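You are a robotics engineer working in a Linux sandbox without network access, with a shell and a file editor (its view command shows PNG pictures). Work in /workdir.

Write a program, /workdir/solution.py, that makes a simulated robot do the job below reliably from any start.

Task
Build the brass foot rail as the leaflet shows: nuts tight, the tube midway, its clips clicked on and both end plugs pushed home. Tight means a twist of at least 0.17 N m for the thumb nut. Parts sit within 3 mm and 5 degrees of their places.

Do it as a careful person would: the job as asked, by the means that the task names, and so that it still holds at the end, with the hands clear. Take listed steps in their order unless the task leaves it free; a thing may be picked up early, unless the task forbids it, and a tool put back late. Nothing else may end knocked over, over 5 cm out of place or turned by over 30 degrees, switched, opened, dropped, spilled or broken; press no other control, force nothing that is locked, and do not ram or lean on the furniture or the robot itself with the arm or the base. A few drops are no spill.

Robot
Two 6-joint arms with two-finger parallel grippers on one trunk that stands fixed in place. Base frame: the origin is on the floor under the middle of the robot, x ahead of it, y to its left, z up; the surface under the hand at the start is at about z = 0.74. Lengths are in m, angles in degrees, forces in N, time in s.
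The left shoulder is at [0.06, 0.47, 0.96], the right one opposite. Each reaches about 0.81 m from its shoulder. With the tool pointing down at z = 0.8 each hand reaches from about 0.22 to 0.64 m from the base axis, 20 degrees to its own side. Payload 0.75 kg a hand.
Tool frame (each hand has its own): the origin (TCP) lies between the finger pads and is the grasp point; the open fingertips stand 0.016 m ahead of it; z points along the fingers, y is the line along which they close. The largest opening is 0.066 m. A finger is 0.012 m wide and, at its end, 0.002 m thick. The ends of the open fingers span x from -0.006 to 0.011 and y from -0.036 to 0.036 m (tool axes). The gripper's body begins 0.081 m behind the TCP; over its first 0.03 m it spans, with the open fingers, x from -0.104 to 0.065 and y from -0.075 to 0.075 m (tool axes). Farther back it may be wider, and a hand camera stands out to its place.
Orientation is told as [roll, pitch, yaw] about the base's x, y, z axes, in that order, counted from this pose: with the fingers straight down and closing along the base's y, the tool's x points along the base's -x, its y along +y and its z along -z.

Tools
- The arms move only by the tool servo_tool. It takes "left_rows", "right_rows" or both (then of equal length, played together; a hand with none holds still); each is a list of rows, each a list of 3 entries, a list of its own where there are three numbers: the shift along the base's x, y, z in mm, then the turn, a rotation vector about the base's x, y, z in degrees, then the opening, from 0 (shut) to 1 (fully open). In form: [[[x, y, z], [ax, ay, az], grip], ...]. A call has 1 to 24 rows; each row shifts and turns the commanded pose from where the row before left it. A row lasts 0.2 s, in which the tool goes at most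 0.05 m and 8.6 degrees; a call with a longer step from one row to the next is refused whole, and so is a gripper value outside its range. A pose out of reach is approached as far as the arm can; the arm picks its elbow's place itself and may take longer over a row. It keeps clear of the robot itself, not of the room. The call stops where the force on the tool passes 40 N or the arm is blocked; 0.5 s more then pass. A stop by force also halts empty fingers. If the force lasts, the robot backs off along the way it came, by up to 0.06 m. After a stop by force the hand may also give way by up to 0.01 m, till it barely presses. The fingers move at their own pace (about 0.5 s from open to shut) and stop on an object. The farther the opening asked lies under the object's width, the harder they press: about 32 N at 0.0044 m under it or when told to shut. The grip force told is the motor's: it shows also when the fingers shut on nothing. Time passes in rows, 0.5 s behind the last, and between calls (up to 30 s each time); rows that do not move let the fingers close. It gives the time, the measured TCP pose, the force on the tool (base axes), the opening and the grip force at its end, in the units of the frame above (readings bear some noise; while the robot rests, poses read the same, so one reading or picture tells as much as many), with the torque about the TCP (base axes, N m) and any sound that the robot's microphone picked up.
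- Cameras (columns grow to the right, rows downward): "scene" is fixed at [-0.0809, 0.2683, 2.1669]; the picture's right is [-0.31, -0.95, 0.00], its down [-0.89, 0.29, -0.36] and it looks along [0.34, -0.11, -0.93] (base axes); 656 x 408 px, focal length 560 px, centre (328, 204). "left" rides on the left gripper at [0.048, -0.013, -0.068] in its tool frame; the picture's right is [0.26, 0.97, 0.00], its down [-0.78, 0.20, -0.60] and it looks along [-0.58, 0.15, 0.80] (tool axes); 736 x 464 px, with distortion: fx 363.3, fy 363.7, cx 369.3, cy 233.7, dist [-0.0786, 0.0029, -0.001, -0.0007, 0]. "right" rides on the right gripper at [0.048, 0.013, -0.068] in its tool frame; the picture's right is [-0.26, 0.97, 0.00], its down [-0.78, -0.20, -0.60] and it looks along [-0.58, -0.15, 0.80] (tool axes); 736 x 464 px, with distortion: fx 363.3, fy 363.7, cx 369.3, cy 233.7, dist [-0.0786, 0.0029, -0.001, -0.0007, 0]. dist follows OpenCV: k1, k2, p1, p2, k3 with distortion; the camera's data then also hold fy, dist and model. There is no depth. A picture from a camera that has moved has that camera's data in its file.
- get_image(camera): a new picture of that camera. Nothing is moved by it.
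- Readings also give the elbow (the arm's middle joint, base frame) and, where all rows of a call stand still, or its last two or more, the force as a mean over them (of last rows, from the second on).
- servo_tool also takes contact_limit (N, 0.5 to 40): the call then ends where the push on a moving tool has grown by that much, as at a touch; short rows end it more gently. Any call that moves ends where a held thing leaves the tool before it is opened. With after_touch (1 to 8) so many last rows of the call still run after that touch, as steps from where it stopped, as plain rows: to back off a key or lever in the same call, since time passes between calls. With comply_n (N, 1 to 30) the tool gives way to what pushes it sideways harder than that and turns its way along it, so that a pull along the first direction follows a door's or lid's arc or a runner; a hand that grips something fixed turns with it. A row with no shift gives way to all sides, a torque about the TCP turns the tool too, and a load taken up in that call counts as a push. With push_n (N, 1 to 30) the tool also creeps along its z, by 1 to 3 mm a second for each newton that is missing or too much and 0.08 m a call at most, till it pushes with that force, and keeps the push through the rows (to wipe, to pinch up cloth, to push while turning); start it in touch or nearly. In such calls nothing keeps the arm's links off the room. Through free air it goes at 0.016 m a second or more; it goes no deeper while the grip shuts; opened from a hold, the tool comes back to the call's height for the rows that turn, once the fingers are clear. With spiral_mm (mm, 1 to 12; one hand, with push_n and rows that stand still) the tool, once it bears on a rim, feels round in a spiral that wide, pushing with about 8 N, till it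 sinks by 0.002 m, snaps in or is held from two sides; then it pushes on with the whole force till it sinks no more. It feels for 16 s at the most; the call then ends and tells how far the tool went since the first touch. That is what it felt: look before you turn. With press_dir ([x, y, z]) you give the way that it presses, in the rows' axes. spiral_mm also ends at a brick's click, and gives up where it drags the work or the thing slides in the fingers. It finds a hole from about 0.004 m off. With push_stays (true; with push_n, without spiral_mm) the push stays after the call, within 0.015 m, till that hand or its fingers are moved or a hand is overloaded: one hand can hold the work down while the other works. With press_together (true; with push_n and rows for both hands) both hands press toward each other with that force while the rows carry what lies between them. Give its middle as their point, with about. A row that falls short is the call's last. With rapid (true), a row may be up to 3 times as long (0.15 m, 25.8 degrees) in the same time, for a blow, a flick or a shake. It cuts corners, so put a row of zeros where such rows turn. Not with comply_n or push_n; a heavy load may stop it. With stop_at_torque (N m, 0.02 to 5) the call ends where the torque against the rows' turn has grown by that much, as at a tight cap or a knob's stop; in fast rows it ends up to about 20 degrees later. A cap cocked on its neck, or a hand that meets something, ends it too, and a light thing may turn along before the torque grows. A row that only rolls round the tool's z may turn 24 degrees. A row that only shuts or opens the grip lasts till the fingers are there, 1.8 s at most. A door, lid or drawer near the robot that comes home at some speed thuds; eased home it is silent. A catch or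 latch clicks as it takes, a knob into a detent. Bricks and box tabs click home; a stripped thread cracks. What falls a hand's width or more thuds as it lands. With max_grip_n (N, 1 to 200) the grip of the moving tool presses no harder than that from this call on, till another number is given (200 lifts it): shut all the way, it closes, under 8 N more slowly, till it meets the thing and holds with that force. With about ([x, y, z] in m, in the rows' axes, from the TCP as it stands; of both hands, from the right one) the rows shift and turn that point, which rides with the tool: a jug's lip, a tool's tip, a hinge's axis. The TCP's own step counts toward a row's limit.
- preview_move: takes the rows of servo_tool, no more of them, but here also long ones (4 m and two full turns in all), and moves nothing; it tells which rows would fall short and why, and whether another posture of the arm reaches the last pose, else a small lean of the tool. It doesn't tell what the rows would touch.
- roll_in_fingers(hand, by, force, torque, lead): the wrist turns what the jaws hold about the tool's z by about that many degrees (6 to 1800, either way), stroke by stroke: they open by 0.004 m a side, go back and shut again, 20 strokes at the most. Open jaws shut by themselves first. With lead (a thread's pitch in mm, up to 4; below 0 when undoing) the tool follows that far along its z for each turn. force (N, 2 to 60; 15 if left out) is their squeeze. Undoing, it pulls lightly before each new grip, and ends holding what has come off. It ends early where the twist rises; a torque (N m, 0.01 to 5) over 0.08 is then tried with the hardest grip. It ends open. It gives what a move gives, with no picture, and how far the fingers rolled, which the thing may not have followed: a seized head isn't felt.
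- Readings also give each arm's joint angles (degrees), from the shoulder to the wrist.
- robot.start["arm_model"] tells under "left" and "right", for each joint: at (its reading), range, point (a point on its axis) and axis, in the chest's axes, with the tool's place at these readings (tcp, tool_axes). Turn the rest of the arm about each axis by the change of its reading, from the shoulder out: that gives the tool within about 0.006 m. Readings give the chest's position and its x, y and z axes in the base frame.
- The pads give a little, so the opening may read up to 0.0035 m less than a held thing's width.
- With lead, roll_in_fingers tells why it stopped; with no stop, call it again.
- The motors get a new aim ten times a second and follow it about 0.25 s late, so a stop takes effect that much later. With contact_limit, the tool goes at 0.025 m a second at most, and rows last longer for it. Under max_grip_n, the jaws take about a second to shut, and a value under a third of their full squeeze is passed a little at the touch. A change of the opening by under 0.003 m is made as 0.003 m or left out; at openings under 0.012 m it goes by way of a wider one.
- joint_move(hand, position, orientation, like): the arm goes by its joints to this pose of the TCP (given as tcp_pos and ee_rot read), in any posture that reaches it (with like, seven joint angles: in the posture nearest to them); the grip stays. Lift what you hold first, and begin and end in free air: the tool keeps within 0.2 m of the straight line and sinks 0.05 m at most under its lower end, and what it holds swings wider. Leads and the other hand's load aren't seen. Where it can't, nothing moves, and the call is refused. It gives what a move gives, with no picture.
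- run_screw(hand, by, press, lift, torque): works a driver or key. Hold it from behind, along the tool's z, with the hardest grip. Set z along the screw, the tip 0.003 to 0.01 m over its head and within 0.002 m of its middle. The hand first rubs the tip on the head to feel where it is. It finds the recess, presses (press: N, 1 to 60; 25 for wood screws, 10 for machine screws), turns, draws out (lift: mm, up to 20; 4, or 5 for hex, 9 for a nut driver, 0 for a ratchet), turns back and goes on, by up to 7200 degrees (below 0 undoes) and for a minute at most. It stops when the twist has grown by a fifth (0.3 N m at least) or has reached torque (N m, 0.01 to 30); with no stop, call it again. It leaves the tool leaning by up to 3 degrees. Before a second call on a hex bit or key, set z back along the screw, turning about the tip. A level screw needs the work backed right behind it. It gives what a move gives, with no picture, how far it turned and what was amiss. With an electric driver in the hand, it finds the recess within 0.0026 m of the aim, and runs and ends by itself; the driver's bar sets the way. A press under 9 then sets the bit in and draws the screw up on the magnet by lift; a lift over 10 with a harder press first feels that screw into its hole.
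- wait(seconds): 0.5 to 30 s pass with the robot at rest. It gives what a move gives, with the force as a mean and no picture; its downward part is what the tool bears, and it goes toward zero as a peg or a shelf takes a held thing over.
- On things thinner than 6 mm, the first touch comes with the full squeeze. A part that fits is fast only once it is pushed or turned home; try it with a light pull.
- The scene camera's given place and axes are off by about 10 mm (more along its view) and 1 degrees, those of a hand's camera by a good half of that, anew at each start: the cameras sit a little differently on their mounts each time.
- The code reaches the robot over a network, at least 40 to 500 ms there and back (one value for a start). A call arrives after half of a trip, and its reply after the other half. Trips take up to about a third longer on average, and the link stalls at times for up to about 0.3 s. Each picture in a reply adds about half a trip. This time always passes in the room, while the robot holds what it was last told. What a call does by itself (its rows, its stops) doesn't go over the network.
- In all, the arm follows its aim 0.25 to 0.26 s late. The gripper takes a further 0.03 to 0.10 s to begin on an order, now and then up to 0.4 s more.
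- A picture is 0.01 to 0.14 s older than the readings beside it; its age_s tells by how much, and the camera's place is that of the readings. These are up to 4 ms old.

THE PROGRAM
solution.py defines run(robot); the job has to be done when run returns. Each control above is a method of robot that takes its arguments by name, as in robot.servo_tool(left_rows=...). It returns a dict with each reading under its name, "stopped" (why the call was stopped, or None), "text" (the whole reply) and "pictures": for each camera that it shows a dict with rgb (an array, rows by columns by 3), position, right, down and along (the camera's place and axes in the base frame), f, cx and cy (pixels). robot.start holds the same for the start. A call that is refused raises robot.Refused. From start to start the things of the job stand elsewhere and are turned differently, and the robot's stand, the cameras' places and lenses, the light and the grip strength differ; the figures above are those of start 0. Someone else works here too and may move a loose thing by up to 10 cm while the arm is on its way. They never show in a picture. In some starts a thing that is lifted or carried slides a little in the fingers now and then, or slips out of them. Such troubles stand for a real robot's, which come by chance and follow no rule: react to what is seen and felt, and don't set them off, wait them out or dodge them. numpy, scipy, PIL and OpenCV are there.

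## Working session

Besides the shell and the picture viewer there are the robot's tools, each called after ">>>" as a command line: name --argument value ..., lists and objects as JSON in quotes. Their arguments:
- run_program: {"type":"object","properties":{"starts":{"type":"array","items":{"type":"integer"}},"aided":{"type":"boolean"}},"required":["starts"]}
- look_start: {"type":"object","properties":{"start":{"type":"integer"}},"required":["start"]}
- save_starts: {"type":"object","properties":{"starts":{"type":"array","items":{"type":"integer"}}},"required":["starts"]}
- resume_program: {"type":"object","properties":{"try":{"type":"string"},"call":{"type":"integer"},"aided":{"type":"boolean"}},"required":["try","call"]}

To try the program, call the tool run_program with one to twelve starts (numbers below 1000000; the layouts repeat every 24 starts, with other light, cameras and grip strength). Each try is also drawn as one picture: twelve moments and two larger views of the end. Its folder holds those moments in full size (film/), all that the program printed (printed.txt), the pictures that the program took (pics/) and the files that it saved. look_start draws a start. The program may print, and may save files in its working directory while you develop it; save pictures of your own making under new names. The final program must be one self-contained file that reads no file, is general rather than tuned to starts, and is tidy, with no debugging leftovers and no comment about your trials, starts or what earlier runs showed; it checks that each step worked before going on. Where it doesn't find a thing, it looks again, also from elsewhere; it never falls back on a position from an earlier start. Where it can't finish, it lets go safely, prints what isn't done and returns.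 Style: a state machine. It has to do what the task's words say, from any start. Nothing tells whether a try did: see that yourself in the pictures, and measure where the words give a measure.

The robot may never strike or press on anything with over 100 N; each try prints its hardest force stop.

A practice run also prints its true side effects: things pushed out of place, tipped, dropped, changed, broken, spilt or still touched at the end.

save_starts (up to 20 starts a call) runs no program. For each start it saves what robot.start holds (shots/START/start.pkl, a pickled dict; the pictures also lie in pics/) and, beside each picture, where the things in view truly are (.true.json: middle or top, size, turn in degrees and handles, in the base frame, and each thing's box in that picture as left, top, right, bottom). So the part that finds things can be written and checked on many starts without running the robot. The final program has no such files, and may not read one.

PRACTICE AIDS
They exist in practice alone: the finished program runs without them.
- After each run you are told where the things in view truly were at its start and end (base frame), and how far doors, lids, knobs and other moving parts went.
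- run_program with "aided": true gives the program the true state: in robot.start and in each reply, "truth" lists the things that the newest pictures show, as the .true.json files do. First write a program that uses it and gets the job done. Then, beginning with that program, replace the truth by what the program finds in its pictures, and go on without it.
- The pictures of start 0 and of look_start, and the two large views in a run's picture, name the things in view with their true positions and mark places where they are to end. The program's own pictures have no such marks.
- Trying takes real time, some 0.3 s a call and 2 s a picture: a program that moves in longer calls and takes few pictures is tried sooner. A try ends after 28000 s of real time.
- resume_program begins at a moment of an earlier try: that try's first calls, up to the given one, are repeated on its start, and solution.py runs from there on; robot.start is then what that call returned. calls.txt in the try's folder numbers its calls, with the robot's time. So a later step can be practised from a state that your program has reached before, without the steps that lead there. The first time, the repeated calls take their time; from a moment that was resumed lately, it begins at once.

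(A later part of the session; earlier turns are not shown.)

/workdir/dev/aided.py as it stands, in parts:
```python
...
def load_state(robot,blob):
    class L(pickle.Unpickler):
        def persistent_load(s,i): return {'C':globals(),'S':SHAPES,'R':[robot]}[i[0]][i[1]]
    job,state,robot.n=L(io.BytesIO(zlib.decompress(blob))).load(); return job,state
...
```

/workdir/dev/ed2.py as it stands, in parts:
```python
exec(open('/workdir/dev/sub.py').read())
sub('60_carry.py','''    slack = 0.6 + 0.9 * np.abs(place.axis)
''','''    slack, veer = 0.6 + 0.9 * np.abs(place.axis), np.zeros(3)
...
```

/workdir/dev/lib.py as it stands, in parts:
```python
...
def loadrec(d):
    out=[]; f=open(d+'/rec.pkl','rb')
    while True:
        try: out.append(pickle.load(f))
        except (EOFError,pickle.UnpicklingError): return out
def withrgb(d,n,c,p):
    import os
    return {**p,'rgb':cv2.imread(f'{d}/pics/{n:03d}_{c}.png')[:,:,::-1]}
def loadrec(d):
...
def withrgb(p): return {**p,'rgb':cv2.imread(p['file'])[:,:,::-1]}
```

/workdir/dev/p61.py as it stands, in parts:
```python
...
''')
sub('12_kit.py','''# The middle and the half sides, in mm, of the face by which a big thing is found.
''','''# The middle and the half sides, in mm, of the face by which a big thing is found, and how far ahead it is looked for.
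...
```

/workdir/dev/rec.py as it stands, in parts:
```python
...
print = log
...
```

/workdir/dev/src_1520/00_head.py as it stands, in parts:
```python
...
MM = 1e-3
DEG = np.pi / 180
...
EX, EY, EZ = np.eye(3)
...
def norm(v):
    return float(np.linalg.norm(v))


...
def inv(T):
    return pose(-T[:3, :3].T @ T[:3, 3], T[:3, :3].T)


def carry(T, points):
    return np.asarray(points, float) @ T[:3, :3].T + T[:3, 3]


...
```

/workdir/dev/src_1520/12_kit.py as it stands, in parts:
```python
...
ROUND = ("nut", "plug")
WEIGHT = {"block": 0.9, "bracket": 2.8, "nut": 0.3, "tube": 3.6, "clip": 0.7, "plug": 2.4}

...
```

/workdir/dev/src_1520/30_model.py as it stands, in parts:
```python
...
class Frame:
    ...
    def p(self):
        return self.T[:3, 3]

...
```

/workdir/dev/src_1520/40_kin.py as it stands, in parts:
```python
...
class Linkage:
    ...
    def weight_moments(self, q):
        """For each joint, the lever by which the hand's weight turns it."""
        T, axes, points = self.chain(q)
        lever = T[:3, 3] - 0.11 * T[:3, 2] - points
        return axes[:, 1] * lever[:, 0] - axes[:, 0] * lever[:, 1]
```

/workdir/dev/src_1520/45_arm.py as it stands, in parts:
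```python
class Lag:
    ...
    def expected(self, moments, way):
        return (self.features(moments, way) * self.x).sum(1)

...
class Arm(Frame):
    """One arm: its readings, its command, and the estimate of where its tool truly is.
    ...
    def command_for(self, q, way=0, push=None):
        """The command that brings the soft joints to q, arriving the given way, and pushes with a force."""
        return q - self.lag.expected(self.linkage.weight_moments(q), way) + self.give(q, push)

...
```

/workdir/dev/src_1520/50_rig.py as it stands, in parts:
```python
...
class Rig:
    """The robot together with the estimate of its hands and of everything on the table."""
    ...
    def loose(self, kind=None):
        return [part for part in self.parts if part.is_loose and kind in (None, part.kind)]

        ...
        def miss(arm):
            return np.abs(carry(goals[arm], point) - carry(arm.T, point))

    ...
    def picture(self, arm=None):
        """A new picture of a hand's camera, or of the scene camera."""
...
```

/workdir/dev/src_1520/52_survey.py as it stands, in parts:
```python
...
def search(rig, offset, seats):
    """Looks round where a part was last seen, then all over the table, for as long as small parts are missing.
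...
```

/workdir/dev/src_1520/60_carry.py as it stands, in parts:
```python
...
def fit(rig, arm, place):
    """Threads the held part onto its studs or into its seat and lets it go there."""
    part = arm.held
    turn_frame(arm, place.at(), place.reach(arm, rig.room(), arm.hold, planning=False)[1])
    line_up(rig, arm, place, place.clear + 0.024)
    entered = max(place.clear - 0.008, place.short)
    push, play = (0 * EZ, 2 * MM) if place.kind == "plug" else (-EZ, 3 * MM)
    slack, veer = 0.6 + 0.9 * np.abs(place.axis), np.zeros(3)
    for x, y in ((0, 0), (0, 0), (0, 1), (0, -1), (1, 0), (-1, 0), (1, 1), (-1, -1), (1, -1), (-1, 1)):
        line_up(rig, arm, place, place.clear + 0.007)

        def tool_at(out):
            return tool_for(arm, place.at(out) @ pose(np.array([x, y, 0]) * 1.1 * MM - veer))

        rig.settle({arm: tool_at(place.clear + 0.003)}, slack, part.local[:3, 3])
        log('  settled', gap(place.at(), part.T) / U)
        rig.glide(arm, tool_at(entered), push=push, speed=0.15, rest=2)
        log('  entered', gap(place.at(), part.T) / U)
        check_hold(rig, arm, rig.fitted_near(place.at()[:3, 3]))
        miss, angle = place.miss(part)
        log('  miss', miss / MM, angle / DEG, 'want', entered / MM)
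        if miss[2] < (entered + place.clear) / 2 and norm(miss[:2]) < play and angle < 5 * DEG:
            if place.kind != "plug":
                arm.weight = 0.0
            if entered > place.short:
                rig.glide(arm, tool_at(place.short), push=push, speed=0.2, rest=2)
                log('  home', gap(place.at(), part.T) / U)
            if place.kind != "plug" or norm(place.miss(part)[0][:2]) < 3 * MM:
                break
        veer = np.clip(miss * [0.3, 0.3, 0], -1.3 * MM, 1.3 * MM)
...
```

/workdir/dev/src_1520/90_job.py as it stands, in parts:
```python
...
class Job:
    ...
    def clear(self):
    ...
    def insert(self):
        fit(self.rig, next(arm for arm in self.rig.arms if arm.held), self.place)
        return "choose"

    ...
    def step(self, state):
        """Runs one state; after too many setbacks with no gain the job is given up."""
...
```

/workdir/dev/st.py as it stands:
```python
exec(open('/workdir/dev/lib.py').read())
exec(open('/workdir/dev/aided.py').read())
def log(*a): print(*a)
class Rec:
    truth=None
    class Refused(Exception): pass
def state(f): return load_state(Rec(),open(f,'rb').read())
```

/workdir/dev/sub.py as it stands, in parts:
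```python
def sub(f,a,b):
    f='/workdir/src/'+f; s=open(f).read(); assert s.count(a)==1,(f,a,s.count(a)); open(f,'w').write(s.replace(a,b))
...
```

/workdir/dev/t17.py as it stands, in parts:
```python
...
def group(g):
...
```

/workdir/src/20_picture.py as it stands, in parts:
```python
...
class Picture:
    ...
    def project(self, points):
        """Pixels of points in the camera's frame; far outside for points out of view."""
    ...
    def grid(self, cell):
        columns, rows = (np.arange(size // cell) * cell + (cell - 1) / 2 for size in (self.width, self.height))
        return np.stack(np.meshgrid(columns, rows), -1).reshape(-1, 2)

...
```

```bash
cd /workdir && cat src/45_arm.py src/40_kin.py; cat > dev/t77.py <<'E'
# replays a state on recorded replies, printing each correction in settle
exec(open('/workdir/dev/st.py').read())
d=sys.argv[1]; a,b=int(sys.argv[2]),int(sys.argv[3]); R=[e for e in loadrec(d) if e[0]!='note']
class End(BaseException): pass
class Rb:
    class Refused(Exception): pass
    truth=None
    def __getattr__(s,n):
        def f(**k):
            s.n+=1
            if s.n>b or R[s.n][0]!=n: raise End(f'{s.n} {n}')
            r=dict(R[s.n][2])
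            if 'pictures' in r: r['pictures']={c:withrgb(p) if p['file'] else p for c,p in r['pictures'].items()}
            return r
        return f
rb=Rb(); job,st=load_state(rb,open(f'{d}/state_{a}.pkl','rb').read())
oj=Arm.joints_for; last={}
def jf(self,T): last[self]=q=oj(self,T); return q
Arm.joints_for=jf
op=Rig.play
def play(self,courses,*a,**k):
    r=op(self,courses,*a,**k)
    for arm in courses: print(rb.n,'q-want',((arm.q-last[arm])/DEG).round(2),'q-cmd',((arm.q-arm.command)/DEG).round(2),'model',((arm.q-arm.command_for(arm.q))/DEG).round(2))
    return r
Rig.play=play
def log(*a):
    if 'trial' not in a[0]: print(*a)
try: job.step(st)
except End as e: print('end',e)
E
python3 dev/t77.py runs/044_start223 841 869 | cut -c1-200
```

```text
class Lag:
    """Learns how far each soft joint stays off its command: a drifting offset, the weight's sag, and friction."""

    USUAL = np.array([[0, 1.0, 0.62, 0, 0, 0], [0, 4.0, 0, 7, 7, 0], [0.25, 0.8, 0.48, 0.12, 0.1, 0.35]]).T * DEG
    SPREAD = np.array([[0.03, 0.2, 0.2, 0.1, 0.1, 0.1], [0, 0.7, 0, 2, 2, 0], [0.07, 0.2, 0.12, 0.05, 0.05, 0.1]]).T * DEG
    NOISE = np.array([0.09, 0.11, 0.15, 0.2, 0.2, 0.25]) * DEG
    DRIFT = np.array([0.03, 0.15, 0.15, 0.1, 0.12, 0.05]) * DEG

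    def __init__(self):
        self.x, self.P = self.USUAL.copy(), np.array([np.diag(spread ** 2) for spread in self.SPREAD])

    @staticmethod
    def features(moments, way):
        return np.c_[np.ones(6), moments - [0, 0.47, 0.28, 0, 0, 0], -way * np.ones(6)]

    def expected(self, moments, way):
        return (self.features(moments, way) * self.x).sum(1)

    def drift(self, share):
        self.P[:, 0, 0] = np.minimum(self.P[:, 0, 0] + share * self.DRIFT ** 2, (2 * self.DRIFT) ** 2)

    def reset_offsets(self):
        self.x[:, 0], self.P[:, 0], self.P[:, :, 0] = self.USUAL[:, 0], 0, 0
        self.drift(4)

    def learn(self, moments, went, lag):
        """Takes in the lag after a move by which the joints went so far; tells whether it is a likely one."""
        beyond = lag - self.expected(moments, 0)
        way = np.where(np.abs(went) > 0.12 * DEG, np.sign(went), -np.sign(beyond) * (np.abs(beyond) > self.x[:, 2]))
        noise = self.NOISE * (1 + min(norm(went) / 0.3, 1.5))
        misses = lag - self.expected(moments, way)
        for j, (f, miss) in enumerate(zip(self.features(moments, way), misses)):
            total = f @ self.P[j] @ f + noise[j] ** 2
            if way[j] and miss ** 2 < 25 * total:
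                gain = self.P[j] @ f / total
                self.x[j] += gain * miss
                self.P[j] -= np.outer(gain, gain) * total
        return np.abs(misses * way).max() < 2.5 * DEG and np.abs(self.x - self.USUAL)[:, 0].max() < 1.4 * DEG


class Arm(Frame):
    """One arm: its readings, its command, and the estimate of where its tool truly is.

    The state holds a small free error of the tool's pose, the six joints' zero errors,
    the shift and lean of the arm's foot, and the flex of shoulder and elbow.
    """

    FREE = np.repeat([0.4 * MM, 0.08 * DEG], 3)
    SPREAD = np.r_[FREE, np.array([1.2, 0.7, 0.7, 3, 3, 4]) * DEG, np.array([7, 5, 3]) * MM, np.full(4, 0.45 * DEG)]
    STIFFNESS = np.array([80.0, 265, 227, 10.4, 37, 10.4])
    MOUNT_SPREAD = (3.5, 3.5, 3.5, 0.4, 0.4, 0.4)
    OPENING = 0.066

    def __init__(self, model, name, start):
        super().__init__(model, len(self.SPREAD))
        model.P[self.index, self.index] = self.SPREAD ** 2
        self.name, self.side = name, 1 if name == "left" else -1
        self.linkage = Linkage(start["arm_model"][name], np.array([0, 0, start["chest position"][2]]))
        read = self.pose_in(start)
        self.q = self.command = self.linkage.inverse(read)
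        self.lag, self.grip, self.adrift = Lag(), self.OPENING, True
        self.held, self.hold, self.weight = None, None, 0.0
        self.mount = inv(read) @ camera_pose(start["pictures"][name])
        self.camera = Frame(model)
        self.camera.put(self.mount, self.MOUNT_SPREAD, self)
        self.fingers = [Frame(model, 0, SHAPES[kind]) for kind in ("finger+", "finger-")]
        self.take(start)

    def pose_in(self, reply):
        R = Rotation.from_euler("xyz", reply[self.name + "_ee_rot"], degrees=True).as_matrix()
        return pose(reply[self.name + "_tcp_pos"], R @ TOOL_DOWN)

    def take(self, reply):
        self.width = reply[self.name + "_gripper_width"]
        self.force = np.array(reply[self.name + "_wrist_force"])
        self.torque = np.array(reply[self.name + "_wrist_torque"])
        for finger, side in zip(self.fingers, (1, -1)):
            finger.parent, finger.base = self, pose(EY * side * self.width / 2)
        self.stands_at(self.pose_in(reply))

    def stands_at(self, read):
        """Takes a new reading; the farther the arm went, the less its free error is known."""
        q = self.linkage.inverse(read)
        keep = 0.9 * np.exp(-norm((q - self.q) * [1, 1, 1, 1, 1, 0.4]) / 0.5)
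        model, i = self.model, self.index[:6]
        model.x[i] *= keep
        model.P[i] *= keep
        model.P[:, i] *= keep
        model.P[i, i] += (1 - keep ** 2) * self.FREE ** 2
        self.lag.drift(min(norm(q - self.q) / 0.4, 1))
        self.q, self.known = q, (None, None)
        J = self.linkage.jacobian(q + model.x[self.index[6:12]])
        lean = [np.r_[np.cross(e, read[:3, 3] - self.linkage.shoulder), e] for e in (EX, EY)]
        self.basis = np.c_[np.eye(6), J, np.eye(6, 3), np.transpose(lean), J[:, 1:3] * self.flex(q)]

    def flex(self, q):
        return (self.linkage.weight_moments(q)[1:3] - [0.47, 0.28]) / 0.4

    def true_at(self, q):
        x = self.model.x[self.index]
        T = self.linkage.forward(q + x[6:12] + np.r_[0, self.flex(q) * x[17:], 0, 0, 0])
        foot = pose(self.linkage.shoulder + x[12:15], turn(np.r_[x[15:17], 0])) @ pose(-self.linkage.shoulder)
        return moved(foot @ T, x[:6])

    @property
    def local(self):
        state = self.model.x[self.index].tobytes()
        if state != self.known[0]:
            self.known = state, self.true_at(self.q)
        return self.known[1]

    def joints_for(self, T):
        """The joint readings at which the tool truly has pose T."""
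        x = self.model.x[self.index]
        foot = pose(self.linkage.shoulder + x[12:15], turn(np.r_[x[15:17], 0])) @ pose(-self.linkage.shoulder)
        q = self.linkage.inverse(inv(foot) @ moved(T, -x[:6]))
        return q - x[6:12] - np.r_[0, self.flex(q) * x[17:], 0, 0, 0]

    def give(self, q, push=None):
        """How far the joints give under the load in the hand and a push."""
        force = EZ * self.weight + (0 if push is None else push)
        return self.linkage.jacobian(q)[:3].T @ force / self.STIFFNESS

    def command_for(self, q, way=0, push=None):
        """The command that brings the soft joints to q, arriving the given way, and pushes with a force."""
        return q - self.lag.expected(self.linkage.weight_moments(q), way) + self.give(q, push)

    def way_to(self, q, since=None):
        return np.clip((q - (self.q if since is None else since)) / (0.08 * DEG), -1, 1)

    def learn(self, since):
        if not self.lag.learn(self.linkage.weight_moments(self.q), self.q - since, self.q - self.command + self.give(self.q)):
            log('  ADRIFT', self.name, (self.lag.x - self.lag.USUAL)[:, 0] / DEG)
            self.adrift = True


def camera_pose(data):
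    return pose(data["position"], Rotation.from_matrix(np.c_[data["right"], data["down"], data["along"]]).as_matrix())


def between(A, B, share):
    return moved(A, gap(A, B) * share)


# ---------------------------------------------------------------- the arms' geometry

class Linkage:
    """Waist, shoulder, elbow, forearm roll, wrist pitch, tool roll; all zero points the arm up."""

    LOW = np.array([-170, -85, 20, -150, -100, -168]) * DEG
    HIGH = np.array([170, 79.5, 155, 150, 123, 168]) * DEG
    LEEWAY = np.array([3, 1, 6, 10, 1, 5]) * DEG

    def __init__(self, description, chest):
        points = np.array(description["point"]) + chest
        self.shoulder = points[1]
        self.upper, self.fore = norm(points[3] - points[1]), norm(points[5] - points[3])
        self.hand = norm(np.array(description["tcp"]) + chest - points[5])

    def chain(self, q):
        """The tool's pose, and each joint's axis and a point on it."""
        R, p, axes, points = np.eye(3), self.shoulder, [], []
        for angle, axis, length in zip(q, (EZ, EY, EY, EZ, EY, EZ), (0, self.upper, self.fore, 0, self.hand, 0)):
            axes.append(R @ axis)
            points.append(p)
            R = R @ turn(axis * angle)
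            p = p + R[:, 2] * length
        return pose(p, R), np.array(axes), np.array(points)

    def forward(self, q):
        return self.chain(q)[0]

    def jacobian(self, q):
        T, axes, points = self.chain(q)
        return np.c_[np.cross(axes, T[:3, 3] - points), axes].T

    def wrist(self, T):
        """The way from the shoulder to the wrist when the tool is at pose T."""
        return T[:3, 3] - T[:3, 2] * self.hand - self.shoulder

    def stretch(self, T):
        return norm(self.wrist(T))

    def inverse(self, T):
        wrist = self.wrist(T)
        a, b = self.upper, self.fore
        elbow = np.arccos(np.clip((wrist @ wrist - a * a - b * b) / (2 * a * b), -1, 1))
        shoulder = np.arctan2(np.hypot(*wrist[:2]), wrist[2]) - np.arctan2(b * np.sin(elbow), a + b * np.cos(elbow))
        waist = np.arctan2(wrist[1], wrist[0])
        R = (turn(EZ * waist) @ turn(EY * (shoulder + elbow))).T @ T[:3, :3]
        return np.array([waist, shoulder, elbow, np.arctan2(R[1, 2], R[0, 2]),
                         np.arccos(np.clip(R[2, 2], -1, 1)), np.arctan2(R[2, 1], -R[2, 0])])

    def weight_moments(self, q):
        """For each joint, the lever by which the hand's weight turns it."""
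        T, axes, points = self.chain(q)
        lever = T[:3, 3] - 0.11 * T[:3, 2] - points
        return axes[:, 1] * lever[:, 0] - axes[:, 0] * lever[:, 1]

842 q-want [ 0.48  3.67 -1.36  2.03 -0.07 -2.63] q-cmd [ 0.45  0.3   1.39 -0.44 -0.7  -0.11] model [-0.05  1.55  0.61 -2.24 -0.79  0.01]
  hold plug 0.38 [ 0.1  -0.02  0.06  0.04 -0.04 -0.02] width 0.0365
844 q-want [ 0.24  0.1  -0.26  1.82  0.75 -0.22] q-cmd [-0.06  0.58  0.37 -0.32 -0.02 -0.09] model [-0.01  1.25  0.88 -2.21 -0.76 -0.02]
  hold plug 0.44 [ 0.06 -0.05 -0.    0.11  0.1  -0.01] width 0.0365
846 q-want [ 0.07 -0.1  -0.09  1.68  0.15 -0.01] q-cmd [-0.17  1.93  0.42 -0.44 -0.35 -0.15] model [ 0.05  1.29  0.77 -2.2  -0.49 -0.04]
847 q-want [ 0.05 -0.08  0.2   1.69  0.16 -0.  ] q-cmd [ 0.39  0.45  0.64 -0.43 -0.34 -0.12] model [ 0.05  1.28  0.77 -2.19 -0.5  -0.04]
848 q-want [-0.01 -0.03 -0.16  1.63  0.1   0.11] q-cmd [ 0.34  0.46  0.91 -0.5  -0.34  0.02] model [ 0.06  1.25  0.82 -2.21 -0.44 -0.04]
849 q-want [-0.04  0.08 -0.17  1.7   0.04  0.02] q-cmd [ 0.32  0.59  0.35 -0.43 -0.4  -0.05] model [ 0.06  1.24  0.77 -2.2  -0.42 -0.01]
850 q-want [-0.06  0.1  -0.08  1.79  0.08 -0.09] q-cmd [-0.29  0.63  0.4  -0.34 -0.36 -0.14] model [ 0.06  1.26  0.73 -2.2  -0.41 -0.01]
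851 q-want [-0.04  0.08 -0.    1.81  0.08  0.05] q-cmd [-0.28  2.09  0.45 -0.32 -0.36  0.02] model [ 0.05  1.26  0.72 -2.2  -0.4  -0.01]
852 q-want [ 0.01  0.06 -0.17  1.79  0.23  0.34] q-cmd [-0.23  2.08  0.25 -0.34 -0.22  0.32] model [ 0.04  1.28  0.71 -2.21 -0.4   0.01]
853 q-want [ 0.1  -0.04 -0.09  1.74 -0.1  -0.11] q-cmd [-0.14  1.99  0.27 -0.39 -0.48  0.08] model [ 0.04  1.29  0.61 -2.21 -0.37  0.05]
854 q-want [ 0.12 -0.09 -0.02  1.83 -0.19 -0.22] q-cmd [ 0.44  1.95  0.31 -0.3  -0.57 -0.01] model [ 0.04  1.29  0.59 -2.21 -0.38  0.04]
855 q-want [ 0.07  0.11 -0.03  1.79 -0.11  0.29] q-cmd [ 0.4   0.64  0.28 -0.34 -0.49  0.19] model [ 0.04  1.29  0.59 -2.2  -0.39  0.04]
  settled [  5.35 -29.68   3.93   1.19   0.2   -1.36]
856 q-want [-0.81  0.07 -0.13  2.08  0.3  -0.19] q-cmd [-1.05  2.13  0.21 -0.04 -0.1   0.01] model [ 0.05  1.32  0.58 -2.2  -0.4   0.06]
  entered [  8.19 -26.68   6.57   1.56  -0.45  -2.14]
  hold plug 0.42 [ 0.   -0.03  0.05  0.03 -0.01 -0.01] width 0.0365
  miss [ 6.53 -9.33 26.23] 2.60880544053926 want 18.7
858 q-want [-0.16  0.28 -0.12  1.88 -0.17 -0.09] q-cmd [ 0.18  0.83  0.7  -0.24 -0.56 -0.17] model [ 0.05  1.31  0.58 -2.19 -0.4   0.06]
  hold plug 0.39 [ 0.01 -0.02 -0.01  0.04  0.04 -0.02] width 0.0365
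860 q-want [ 0.07  0.12 -0.12  1.57  0.14 -0.2 ] q-cmd [-0.19  2.25  0.19 -0.54 -0.29  0.  ] model [ 0.03  1.39  0.55 -2.18 -0.43  0.06]
861 q-want [-0.07 -0.    0.03  1.63  0.11 -0.03] q-cmd [ 0.26  2.16  0.26 -0.48 -0.3  -0.12] model [ 0.04  1.42  0.53 -2.18 -0.41  0.04]
862 q-want [-0.1  -0.05  0.02  1.69  0.06 -0.08] q-cmd [-0.36  2.14  0.79 -0.42 -0.35 -0.14] model [ 0.03  1.42  0.52 -2.18 -0.39  0.04]
863 q-want [-0.06 -0.08  0.    1.66  0.09 -0.13] q-cmd [-0.33  2.12  0.72 -0.45 -0.32 -0.17] model [ 0.02  1.42  0.53 -2.19 -0.39  0.04]
864 q-want [ 0.11 -0.19  0.12  1.87 -0.09 -0.13] q-cmd [-0.17  0.48  0.79 -0.24 -0.5  -0.14] model [ 0.01  1.42  0.53 -2.19 -0.38  0.03]
865 q-want [ 0.12 -0.08 -0.01  1.88 -0.1  -0.12] q-cmd [ 0.42  0.59  0.76 -0.23 -0.51 -0.1 ] model [ 0.01  1.42  0.53 -2.19 -0.38  0.03]
866 q-want [-0.06 -0.1   0.05  1.91 -0.1   0.05] q-cmd [ 0.25  0.57  0.78 -0.21 -0.51  0.08] model [ 0.01  1.42  0.53 -2.19 -0.38  0.03]
867 q-want [-0.05 -0.06 -0.19  1.67 -0.    0.14] q-cmd [-0.33  0.6   0.58 -0.45 -0.41  0.19] model [ 0.01  1.43  0.53 -2.2  -0.37  0.03]
868 q-want [ 0.02 -0.17  0.55  1.84 -0.04 -0.19] q-cmd [-0.25  0.5   0.83 -0.27 -0.44 -0.12] model [ 0.01  1.42  0.53 -2.17 -0.38  0.03]
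869 q-want [ 0.05  0.01 -0.4   1.68 -0.    0.27] q-cmd [-0.22  0.62  0.47 -0.44 -0.41  0.15] model [ 0.01  1.38  0.63 -2.2  -0.38  0.02]
insert: the hand does not get to where it is sent
```

```bash
cd /workdir && cat > dev/t78.py <<'E'
# how the forearm roll gives under the plug, per start
exec(open('/workdir/dev/st.py').read())
import re
src=open('/workdir/dev/t77.py').read()
class End(BaseException): pass
def log(*a): pass
rows=[]
ol=Arm.learn
def learn(self,since):
    rows.append((self.q.copy(),self.q-self.command,self.give(self.q),self.linkage.weight_moments(self.q),self.lag.expected(self.linkage.weight_moments(self.q),0)))
    ol(self,since)
Arm.learn=learn
for d in sorted(glob.glob('runs/044_start*'))+sorted(glob.glob('runs/043_start20[0-5]')):
    R=[e for e in loadrec(d) if e[0]!='note']; L=open(d+'/log.txt').read()
    for m in re.finditer(r'== insert (plug\d+) call (\d+)',L):
        a=int(m.group(2))
        class Rb:
            class Refused(Exception): pass
            truth=None
            def __getattr__(s,n):
                def f(**k):
                    s.n+=1
                    if s.n>a+5 or R[s.n][0]!=n: raise End(f'{s.n} {n}')
                    r=dict(R[s.n][2])
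                    if 'pictures' in r: r['pictures']={c:withrgb(p) if p['file'] else p for c,p in r['pictures'].items()}
                    return r
                return f
        rb=Rb(); job,st=load_state(rb,open(f'{d}/state_{a}.pkl','rb').read()); rows.clear()
        try: job.step(st)
        except End: pass
        if rows:
            q,lag,give,mom,ex=rows[-1]
            print(d[5:],m.group(1),'q',(q[3:]/DEG).round(),'lag',(lag[3:5]/DEG).round(2),'give',(give[3:5]/DEG).round(2),'own',(ex[3:5]/DEG).round(2),'first err',((rows[0][1]+rows[0][2]-rows[0][4])[3:5]/DEG).round(2),'ratio %.2f'%((ex-lag)[3]/give[3]))
E
OMP_NUM_THREADS=1 python3 dev/t78.py | cut -c1-200
```

```text
044_start212 plug11 q [ 89.  86. -74.] lag [-0.53 -0.14] give [1.83 0.53] own [0.75 0.07] first err [1.35 0.45] ratio 0.70
044_start212 plug12 q [-85.  97.  52.] lag [ 0.44 -0.11] give [-1.57  0.59] own [-0.15 -0.22] first err [-1.45  0.37] ratio 0.38
044_start213 plug11 q [102.  86. -59.] lag [-0.34 -0.15] give [1.48 0.61] own [0.27 0.09] first err [1.16 0.5 ] ratio 0.42
044_start213 plug12 q [-84.  95.  55.] lag [ 0.52 -0.12] give [-1.52  0.6 ] own [-0.04 -0.16] first err [-1.69  0.84] ratio 0.37
044_start214 plug11 q [  88.   77. -121.] lag [-0.49 -0.29] give [1.71 0.54] own [0.52 0.07] first err [1.19 0.16] ratio 0.59
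044_start214 plug11 q [ 75.  84. -77.] lag [-0.25 -0.4 ] give [2.03 0.43] own [0.96 0.07] first err [1.56 0.37] ratio 0.59
044_start214 plug12 q [-84.  97.  54.] lag [ 0.11 -0.27] give [-1.54  0.6 ] own [-0.1  -0.15] first err [-1.82  0.4 ] ratio 0.13
044_start215 plug11 q [ 88.  88. -77.] lag [-0.63 -0.07] give [1.86 0.52] own [-0.12  0.04] first err [1.28 0.02] ratio 0.27
044_start215 plug12 q [-83.  95.  51.] lag [ 0.37 -0.08] give [-1.52  0.61] own [-0.07 -0.12] first err [-1.36  0.56] ratio 0.29
044_start217 plug11 q [64. 83. 44.] lag [-0.5 -0. ] give [1.63 0.5 ] own [0.39 0.12] first err [1.35 0.83] ratio 0.54
044_start217 plug12 q [-105.   79.   56.] lag [ 0.34 -0.1 ] give [-1.52  0.6 ] own [-0.28 -0.08] first err [-1.3   0.64] ratio 0.40
044_start220 plug11 q [100.  77. -23.] lag [-0.57 -0.32] give [1.56 0.59] own [-0.39  0.05] first err [1.54 0.29] ratio 0.12
044_start220 plug12 q [-48.  76.  94.] lag [ 0.38 -0.04] give [-1.69  0.21] own [ 0.   -0.28] first err [-1.44  0.72] ratio 0.23
044_start222 plug11 q [ 93.  86. -47.] lag [-0.26 -0.5 ] give [1.79 0.54] own [ 0.44 -0.02] first err [1.2 0.2] ratio 0.39
044_start222 plug12 q [-98.  82.  20.] lag [0.38 0.06] give [-1.66  0.57] own [-0.13 -0.11] first err [-1.22  0.83] ratio 0.31
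044_start223 plug11 q [ 86.  89. -19.] lag [-0.32 -0.02] give [1.78 0.55] own [-0.44 -0.21] first err [1.8 0.1] ratio -0.07
044_start223 plug11 q [  73.   96. -113.] lag [-0.39 -0.2 ] give [2.04 0.45] own [-0.48  0.04] first err [2.11 0.22] ratio -0.05
044_start223 plug11 q [65. 84. 53.] lag [-0.64  0.3 ] give [1.92 0.41] own [0.33 0.4 ] first err [1.35 0.64] ratio 0.51
044_start223 plug12 q [-104.   76.   20.] lag [0.3  0.13] give [-1.62  0.57] own [-0.42 -0.15] first err [-1.36  0.46] ratio 0.44
044_start226 plug11 q [ 89.  78. -10.] lag [-0.25 -0.12] give [1.9  0.49] own [ 0.66 -0.16] first err [1.45 0.77] ratio 0.48
044_start234 plug11 q [ 84.  93. -60.] lag [-0.2  -0.43] give [1.32 0.64] own [ 0.29 -0.01] first err [1.32 0.54] ratio 0.37
044_start234 plug12 q [-104.   80.   54.] lag [ 0.13 -0.19] give [-1.56  0.59] own [-0.18 -0.13] first err [-1.48  0.47] ratio 0.20
044_start235 plug11 q [  77.   84. -123.] lag [-0.52 -0.02] give [2.13 0.39] own [0.   0.02] first err [ 1.48 -0.18] ratio 0.25
044_start235 plug12 q [-93.  77.  10.] lag [ 0.72 -0.24] give [-1.97  0.47] own [-0.14 -0.23] first err [-1.15  0.46] ratio 0.44
043_start200 plug11 q [ 89.  86. 101.] lag [-0.24 -0.06] give [1.77 0.55] own [ 0.06 -0.12] first err [1.76 1.09] ratio 0.17
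043_start200 plug12 q [-83.  94.  56.] lag [ 0.38 -0.25] give [-1.51  0.61] own [ 0.09 -0.25] first err [-1.23  0.87] ratio 0.19
043_start201 plug11 q [84. 85. 77.] lag [-0.17 -3.87] give [1.41 0.62] own [-0.1  -0.37] first err [ 1.64 -2.41] ratio 0.05
043_start201 plug12 q [-87.  93.  69.] lag [ 0.23 -0.31] give [-1.21  0.66] own [-0.03  0.1 ] first err [-1.23  0.19] ratio 0.21
043_start202 plug11 q [ 89.  78. -10.] lag [-0.32 -0.45] give [1.89 0.49] own [0.39 0.11] first err [1.61 0.29] ratio 0.37
043_start202 plug12 q [-94.  77.  -7.] lag [ 4.73 -0.44] give [-2.    0.46] own [ 0.6  -0.05] first err [ 2.05 -0.11] ratio 2.06
043_start203 plug11 q [107.  69. -30.] lag [-0.14 -0.14] give [1.28 0.62] own [0.66 0.04] first err [1.07 0.44] ratio 0.63
043_start203 plug12 q [-83.  97.  55.] lag [ 0.61 -0.11] give [-1.54  0.6 ] own [ 0.05 -0.21] first err [-1.48  0.59] ratio 0.37
043_start204 plug11 q [ 76. 100. -55.] lag [-0.37 -0.3 ] give [1.55 0.6 ] own [0.47 0.01] first err [1.8  0.18] ratio 0.55
043_start204 plug12 q [-102.   79.   56.] lag [ 0.66 -0.08] give [-1.55  0.59] own [-0.04 -0.27] first err [-1.64  0.71] ratio 0.45
043_start205 plug11 q [  88.   77. -113.] lag [-0.45 -0.02] give [1.96 0.46] own [0.02 0.13] first err [1.52 0.46] ratio 0.24
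043_start205 plug12 q [-86.  86.   3.] lag [ 4.2  -0.71] give [-1.78  0.54] own [ 0.61 -0.25] first err [1.57 0.08] ratio 2.02
```

```bash
cd /workdir && cat > dev/t79.py <<'E'
# effective weights of the parts, from the first move of each insert
exec(open('/workdir/dev/st.py').read())
import re
def log(*a): pass
out={}
for d in sorted(glob.glob('runs/04[34]_start*')):
    R=[e for e in loadrec(d) if e[0]!='note']; L=open(d+'/log.txt').read()
    class End(BaseException): pass
    def learn(self,since):
        mom=self.linkage.weight_moments(self.q)
        out.setdefault(self.held.kind,[]).append((self.lag.expected(mom,np.sign(self.q-since)*0.8)-(self.q-self.command),self.give(self.q)/self.weight)); raise End
    Arm.learn=learn
    for m in re.finditer(r'== insert (plug|bracket|clip|block|nut)\d+ call (\d+)',L):
        a=int(m.group(2))
        class Rb:
            class Refused(Exception): pass
            truth=None
            def __getattr__(s,n):
                def f(**k):
                    s.n+=1
                    if R[s.n][0]!=n or n=='get_image': raise End
                    return dict(R[s.n][2])
                return f
        try: rb=Rb(); job,st=load_state(rb,open(f'{d}/state_{a}.pkl','rb').read()); job.step(st)
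        except End: pass
for k,v in out.items():
    y,g=np.array(v).transpose(1,0,2); s=''
    for j in (1,2,3,4):
        w=np.abs(y[:,j])<2.5*DEG; b=(y[w,j]@g[w,j])/(g[w,j]@g[w,j]); r=y[w,j]-b*g[w,j]
        s+=f' j{j} {b:.2f}+-{r.std()/np.sqrt(g[w,j]@g[w,j]):.2f}'
    print(k,len(v),WEIGHT[k],s)
E
OMP_NUM_THREADS=1 timeout 500 python3 dev/t79.py | cut -c1-200; for a in "202" "205"; do awk '/^== insert plug12/{on=1} /^== press/{on=0} on&&!/trial/{print substr($0,1,150)}' runs/043_start$a/log.txt | head -14; done;  awk '/^== insert plug11/{on=1} /^== fetch plug12/{on=0} on&&!/trial/{print substr($0,1,150)}' runs/043_start201/log.txt | head -14
```

```text
insert: the block is not held so that it can be set in place
insert: the block slipped out of the fingers
insert: the nut slipped out of the fingers
insert: the block is not held so that it can be set in place
insert: the block is not held so that it can be set in place
block 44 0.9  j1 -3.74+-0.69 j2 0.49+-1.22 j3 0.36+-0.08 j4 -1.51+-1.09
bracket 44 2.8  j1 -3.49+-0.67 j2 6.92+-1.22 j3 0.70+-0.10 j4 -1.96+-0.90
nut 89 0.3  j1 -3.67+-0.43 j2 2.50+-0.93 j3 0.03+-0.08 j4 -1.71+-0.66
clip 44 0.7  j1 -4.28+-0.61 j2 1.81+-0.98 j3 0.29+-0.11 j4 -1.07+-1.18
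plug 47 2.4  j1 0.05+-0.46 j2 -0.55+-1.83 j3 0.28+-0.05 j4 0.34+-0.20
== insert plug12 call 1397 clock 2238 cpu 91 n 164
  hold plug 0.41 [ 0.04  0.04 -0.06 -0.06  0.07 -0.  ] width 0.0365
  hold plug 0.48 [ 0.01  0.02 -0.01 -0.03  0.02  0.04] width 0.0365
  settled [ 1.21 29.21  2.4  -0.18  0.28  0.31]
  entered [ 0.33 19.31  0.17 -0.26  0.05 -0.05]
  hold plug 0.49 [ 0.08 -0.02 -0.01  0.02  0.11  0.01] width 0.0365
  miss [ 0.45  0.03 19.8 ] 0.318625312478745 want 18.7
  home [-0.02  9.03  0.36 -0.26  0.   -0.04]
  check plug [('board', 0.57), ('tube', 0.51), ('plug', 0.67), ('nut', 0.77), ('bracket', 0.56), ('block', 0.47), ('clip', 0.18), ('nut', 0.7)] [ 1.22
== insert plug12 call 890 clock 1744 cpu 104 n 164
  hold plug 0.51 [-0.01  0.03 -0.05 -0.08  0.03  0.  ] width 0.0364
  hold plug 0.5 [ 0.01  0.04  0.02 -0.06  0.03  0.03] width 0.0364
  settled [ 0.93 29.18  2.32  0.08 -0.17  0.16]
  entered [ 2.54 25.2   1.44 -0.2  -0.24  0.73]
  hold plug 0.54 [ 0.04  0.   -0.03 -0.03  0.05  0.02] width 0.0364
  miss [-1.03 -2.44 25.86] 0.6596524708011795 want 18.7
  hold plug 0.52 [ 0.    0.01 -0.03 -0.03  0.    0.01] width 0.0364
  settled [-0.71 29.13 -0.04 -0.11  0.13 -0.26]
  entered [-0.3  19.53  0.52  0.04  0.08 -0.  ]
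  hold plug 0.57 [ 0.01  0.   -0.   -0.01  0.02  0.02] width 0.0364
  miss [-0.5   0.19 20.07] 0.09834068072593709 want 18.7
  home [-0.08  6.7   0.57 -0.07 -0.02 -0.09]
  check plug [('board', 0.57), ('tube', 0.57), ('plug', 0.59), ('block', 0.45), ('bracket', 0.58), ('clip', 0.67), ('nut', 0.73)] [0.45 0.32 7.72] 0.2
== insert plug11 call 762 clock 1874 cpu 205 n 176
  hold plug 0.31 [ 0.06 -0.08  0.25  0.11 -0.01 -0.03] width 0.0361
  hold plug 0.33 [-0.04 -0.09  0.04  0.18  0.02 -0.05] width 0.0361
  settled [  0.27 -30.02  -0.08   0.02  -0.02  -0.2 ]
  entered [  1.49 -21.1   -0.36  -0.16  -0.    -0.33]
  hold plug 0.43 [-0.05 -0.14  0.01  0.29  0.   -0.1 ] width 0.0361
  miss [-0.65 -0.99 21.22] 0.17929175210428686 want 18.7
  home [ 1.84 -9.12 -0.47 -0.11 -0.05 -0.4 ]
  check plug [('board', 0.51), ('tube', 0.45), ('clip', 0.46), ('block', 0.69), ('plug', 0.55), ('nut', 0.66), ('nut', 0.67), ('bracket', 0.55)] [-1.2
```

```bash
cd /workdir && python3 - <<'E'
import re,glob
for d in sorted(glob.glob('runs/04[34]_start*')+glob.glob('runs/037_start*')):
    L=open(d+'/log.txt').read(); out=[]
    for blk in re.split(r'(?m)^== ',L):
        if blk.startswith('insert plug'):
            ms=[[float(x) for x in m.split()] for m in re.findall(r'miss \[([^\]]+)\]',blk)]
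            chk=re.findall(r'check plug .*\] \[([^\]]+)\]',blk)
            out.append(' '.join(f'{m[2]:.1f}/{(m[0]**2+m[1]**2)**.5:.1f}' for m in ms)+' -> '+(chk[-1].split()[2][:4] if chk else '')+('!' if 'insert:' in blk else ''))
        m=re.search(r'check tube \[[^\]]+\] \[\s*(\S+)',blk)
        if m and blk.startswith('fetch plug'): out.append(f'T{float(m.group(1)):.0f}')
    print(d[5:],' | '.join(out))
E
```

```text
037_start100 T1 | 19.8/0.7 -> 7.85 | T2 | 21.9/6.1 20.6/3.8 -> ! | T-6 | 25.2/4.0 18.7/0.7 -> 7.96
037_start101 T-0 | 23.9/4.7 19.7/0.6 -> 9.98 | T3 | T3 | 19.0/0.6 -> 8.56
037_start106 T-0 | 18.9/0.5 -> 8.18 | T0 | T0 |  -> ! | T0 | 22.1/1.0 -> 8.74
037_start113 T-1 |  -> ! | T-1 | 23.3/5.2 18.4/0.4 -> 8.14 | T3 | T3 | 19.4/0.5 -> 9.01
037_start115 T-0 | 19.9/0.5 -> 7.48 | T0 | T0 | 25.8/3.5 20.4/0.6 -> 10.3
037_start116 T-1 | 20.5/0.7 -> 9.67 | T-1 | T-1 | 23.9/2.8 18.2/0.6 -> 8.21
037_start117 T-0 | 24.7/2.4 19.1/0.7 -> 8.06 | T3 | T3 | 19.2/0.4 -> 9.06
037_start118 T-0 | 24.5/3.9 24.0/0.8 19.1/2.0 24.8/3.2 20.6/1.9 -> 8.65 | T8 | T8 | 19.2/0.5 -> 8.25
037_start119 T0 | T0 |  -> ! | T1 |  -> ! | T1 |  -> ! | T3 | 18.1/0.1 -> 8.02 | T5 | T5 | 18.4/0.5 -> 9.35
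037_start120 T-1 | 24.1/6.5 23.8/0.6 19.3/0.6 -> 10.7 | T2 | T2 | 19.0/0.4 -> 8.04
037_start121 T2 | 18.2/0.8 -> 7.69 | T2 | T2 | T2 | 24.8/4.9 20.3/0.9 -> 9.33
037_start122 T-0 | 18.4/0.6 -> 8.95 | T-0 | T-0 | T-0 | T-0 | T-0 | T-0 | T-0 | T-0 | T0
043_start200 T-0 | 19.8/0.5 -> 8.79 | T-0 | T-0 | 25.7/3.3 18.6/0.4 -> 9.54
043_start201 T0 | 21.2/1.2 -> 9.8 | T2 | T2 | 18.5/0.6 -> 8.9
043_start202 T-2 | 20.2/0.6 -> 9.32 | T-2 | T-2 | 19.8/0.5 -> 9.5
043_start203 T-1 | 18.3/0.1 -> 7.52 | T-1 | T-1 | 18.6/0.5 -> 9.42
043_start204 T1 | 19.6/0.5 -> 8.37 | T1 | T1 | 23.4/2.2 19.7/0.7 -> 8.52
043_start205 T-0 | 26.1/4.1 19.9/0.7 -> 8.66 | T2 | T2 | 25.9/2.6 20.1/0.5 -> 7.72
043_start206 T-1 | 19.6/0.5 -> 9.49 | T-1 | T1 | 24.9/2.1 18.5/1.0 -> 7.36
043_start207 T0 |  -> ! | T1 | 19.5/0.3 -> 6.94 | T1 | T1 | T1 | 18.7/0.7 -> 9.51
043_start208 T-1 | 20.5/0.5 -> 9.63 | T-1 | T-1 | 17.4/0.6 -> 7.85
043_start209 T-2 | 23.8/4.3 19.0/0.5 -> 8.7 | T0 | T0 | 18.9/0.4 -> 7.5
043_start210 T0 | 24.9/4.3 18.6/0.4 -> 7.97 | T2 | T2 | 23.2/2.0 20.2/0.5 -> 8.86
043_start211 
044_start212 T-1 | 19.9/0.5 -> 8.58 | T-1 | T-1 | 25.1/3.0 18.2/0.1 -> 7.1
044_start213 T-0 | 23.6/4.4 18.7/0.9 -> 7.78 | T4 | T4 | 23.6/3.7 19.3/0.6 -> 8.22
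044_start214 T-0 | 24.0/4.1 22.4/0.9 -> 7.! | T19 | 18.6/0.4 -> 7.4 | T19 | T19 | T19 | 19.1/0.8 -> 8.75
044_start215 T-0 | 17.3/0.4 -> 6.84 | T-0 | T-0 | 17.9/0.5 -> 7.02
044_start217 T0 | 19.9/0.5 -> 9.05 | T0 | T0 | T0 | 19.9/0.5 -> 8.12
044_start218 
044_start220 T-0 | 20.2/0.5 -> 9.26 | T-0 | 19.4/0.7 -> 7.58
044_start222 T0 | 19.1/0.5 -> 7.33 | T0 | T1 | 26.2/3.4 23.2/0.8 20.4/1.1 -> 8.83
044_start223 T1 | 26.2/11.4 -> ! | T1 | 24.1/9.2 24.6/7.9 -> ! | T6 | 24.6/0.9 16.9/0.4 -> 6.49 | T8 | T8 | 17.7/0.6 -> 8.39
044_start226 T1 | 20.5/0.7 -> 8.43 | T1
044_start234 T1 | 20.7/0.4 -> 9.03 | T1 | T1 | 25.3/4.7 20.4/0.7 -> 11.2
044_start235 T-2 | 27.1/9.6 27.3/8.3 21.1/0.8 -> 8.07 | T-0 | T-0 | 18.0/0.3 -> 8.52
```

```bash
cd /workdir && python3 - <<'E'
import sys; sys.path.insert(0,'dev')
from sub import sub
sub('12_kit.py','WEIGHT = {"block": 0.9, "bracket": 2.8, "nut": 0.3, "tube": 3.6, "clip": 0.7, "plug": 2.4}','WEIGHT = {"block": 0.5, "bracket": 0.9, "nut": 0.1, "tube": 3.6, "clip": 0.3, "plug": 0.35}')
sub('60_carry.py','''    push, play = (0 * EZ, 2 * MM) if place.kind == "plug" else (-EZ, 3 * MM)
''','''    push, play, lag = (0 * EZ, 2 * MM, 2.7 * MM) if place.kind == "plug" else (-EZ, 3 * MM, (place.clear - entered) / 2)
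''')
sub('60_carry.py','if miss[2] < (entered + place.clear) / 2 and','if miss[2] < entered + lag and')
E
for d in runs/04[34]_start*; do awk -v d=${d#runs/} '/^==/{st=$2" "$3" c"$5} /gone/{print d,"["st"]",$0}' $d/log.txt; done | grep -v 218 | cut -c1-150 | grep -v "find_parts.*nut \[" | head -60
```

```text
043_start201 [clear block1 c67]   gone clip [0.45 0.28 0.74] 0.16 0.8611232
043_start204 [find_parts clip10 c723]   gone plug [ 0.6  -0.32  0.74] 0.0 0.7882353
043_start204 [find_parts clip10 c723]   gone plug [ 0.62 -0.45  0.74] 0.0 nan
043_start205 [fetch block0 c43]   gone nut [0.44 0.15 0.74] 0.0 0.0
043_start205 [fetch block0 c43]   gone nut [0.32 0.05 0.74] 0.0 nan
043_start207 [fetch clip10 c780]   gone plug [ 0.63 -0.23  0.74] 0.0 0.71428573
043_start209 [fetch nut7 c428]   gone clip [0.42 0.17 0.74] 0.0 0.0
043_start210 [fetch block0 c67]   gone nut [0.26 0.03 0.74] 0.0 nan
044_start217 [lay tube8 c524]   gone plug [ 0.59 -0.46  0.74] 0.0 0.7154061
044_start223 [lay tube8 c702]   gone plug [ 0.65 -0.44  0.74] 0.0 0.38431373
044_start235 [fetch nut5 c288]   gone clip [0.54 0.2  0.74] 0.0 0.1
```

```bash
cd /workdir && cat > dev/t80.py <<'E'
# replays a state; shows the picture in which a part was judged gone
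exec(open('/workdir/dev/st.py').read())
class End(BaseException): pass
ims=[]
def log(*a):
    if 'gone' in a[0]: print(*a)
oc=check_parts
def check_parts(rig,picture,spared=None):
    before=[(p,p.T,p.merit) for p in rig.loose()]; r=oc(rig,picture,spared)
    for p,T,m in before:
        if p not in rig.parts:
            im=picture.rgb[...,::-1].astype(np.uint8).copy(); px=picture.project(carry(inv(picture.camera.T)@T,p.shape.hull))
            for u,v in px[::3].astype(int): cv2.circle(im,(int(u),int(v)),1,(0,0,255),-1)
            print('  merit before',round(m,2),'dist',norm(T[:3,3]-picture.camera.p).round(2))
            ims.append(cv2.resize(cv2.rotate(im,cv2.ROTATE_180),None,fx=.66,fy=.66,interpolation=cv2.INTER_AREA))
    return r
for arg in sys.argv[1:]:
    d,a=arg.split(':'); d='runs/'+d; a=int(a); R=[e for e in loadrec(d) if e[0]!='note']
    class Rb:
        class Refused(Exception): pass
        truth=None
        def __getattr__(s,n):
            def f(**k):
                s.n+=1
                if R[s.n][0]!=n: raise End
                r=dict(R[s.n][2])
                if 'pictures' in r: r['pictures']={c:withrgb(p) if p['file'] else p for c,p in r['pictures'].items()}
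                return r
            return f
    print(arg)
    try: rb=Rb(); job,st=load_state(rb,open(f'{d}/state_{a}.pkl','rb').read()); job.step(st)
    except End: print(' diverged',rb.n)
grid(ims,3)
E
OMP_NUM_THREADS=1 python3 dev/t80.py 044_start217:524 044_start223:702 044_start235:288 043_start204:723 043_start207:780 043_start209:428 043_start210:67
```

```text
044_start217:524
  gone plug [ 0.59 -0.46  0.74] 0.0 0.7154061
lay: 'float' object has no attribute 'round'
044_start223:702
  gone plug [ 0.65 -0.44  0.74] 0.0 0.38431373
lay: 'float' object has no attribute 'round'
044_start235:288
  gone clip [0.54 0.2  0.74] 0.0 0.1
fetch: 'float' object has no attribute 'round'
043_start204:723
  gone plug [ 0.6  -0.32  0.74] 0.0 0.7882353
find_parts: 'float' object has no attribute 'round'
043_start207:780
  gone plug [ 0.63 -0.23  0.74] 0.0 0.71428573
fetch: 'float' object has no attribute 'round'
043_start209:428
  gone clip [0.42 0.17 0.74] 0.0 0.0
fetch: 'float' object has no attribute 'round'
043_start210:67Traceback (most recent call last):
  File "/workdir/dev/t80.py", line 33, in <module>
    grid(ims,3)
    ~~~~^^^^^^^
  File "<string>", line 23, in grid
    return _nx.concatenate(arrs, 0, dtype=dtype, casting=casting)
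           ~~~~~~~~~~~~~~~^^^^^^^^^^^^^^^^^^^^^^^^^^^^^^^^^^^^^^^
ValueError: need at least one array to concatenate
```

View /workdir/v/a.png

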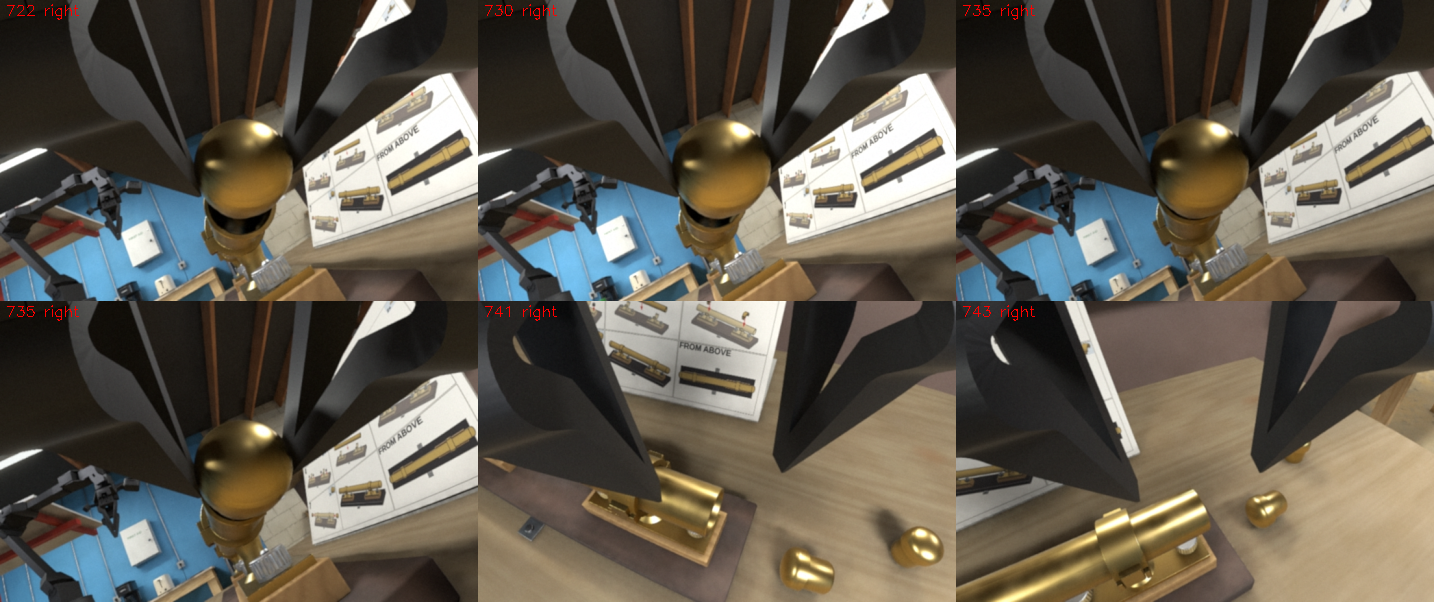

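```bash
cd /workdir && sed -i "s/norm(T\[:3,3\]-picture.camera.p).round(2)/round(norm(T[:3,3]-picture.camera.p),2)/" dev/t80.py && OMP_NUM_THREADS=1 python3 dev/t80.py 044_start217:524 044_start223:702 044_start235:288 043_start204:723 043_start207:780 043_start209:428
```

```text
044_start217:524
  gone plug [ 0.59 -0.46  0.74] 0.0 0.7154061
  merit before 0.6 dist 0.68
044_start223:702
  gone plug [ 0.65 -0.44  0.74] 0.0 0.38431373
  merit before 0.6 dist 0.7
044_start235:288
  gone clip [0.54 0.2  0.74] 0.0 0.1
  merit before 0.6 dist 0.3
043_start204:723
  gone plug [ 0.6  -0.32  0.74] 0.0 0.7882353
  merit before 0.6 dist 0.46
 diverged 761
043_start207:780
  gone plug [ 0.63 -0.23  0.74] 0.0 0.71428573
  merit before 0.6 dist 0.63
043_start209:428
  gone clip [0.42 0.17 0.74] 0.0 0.0
  merit before 0.44 dist 0.16
fetch: the hand has no room at the nut
```

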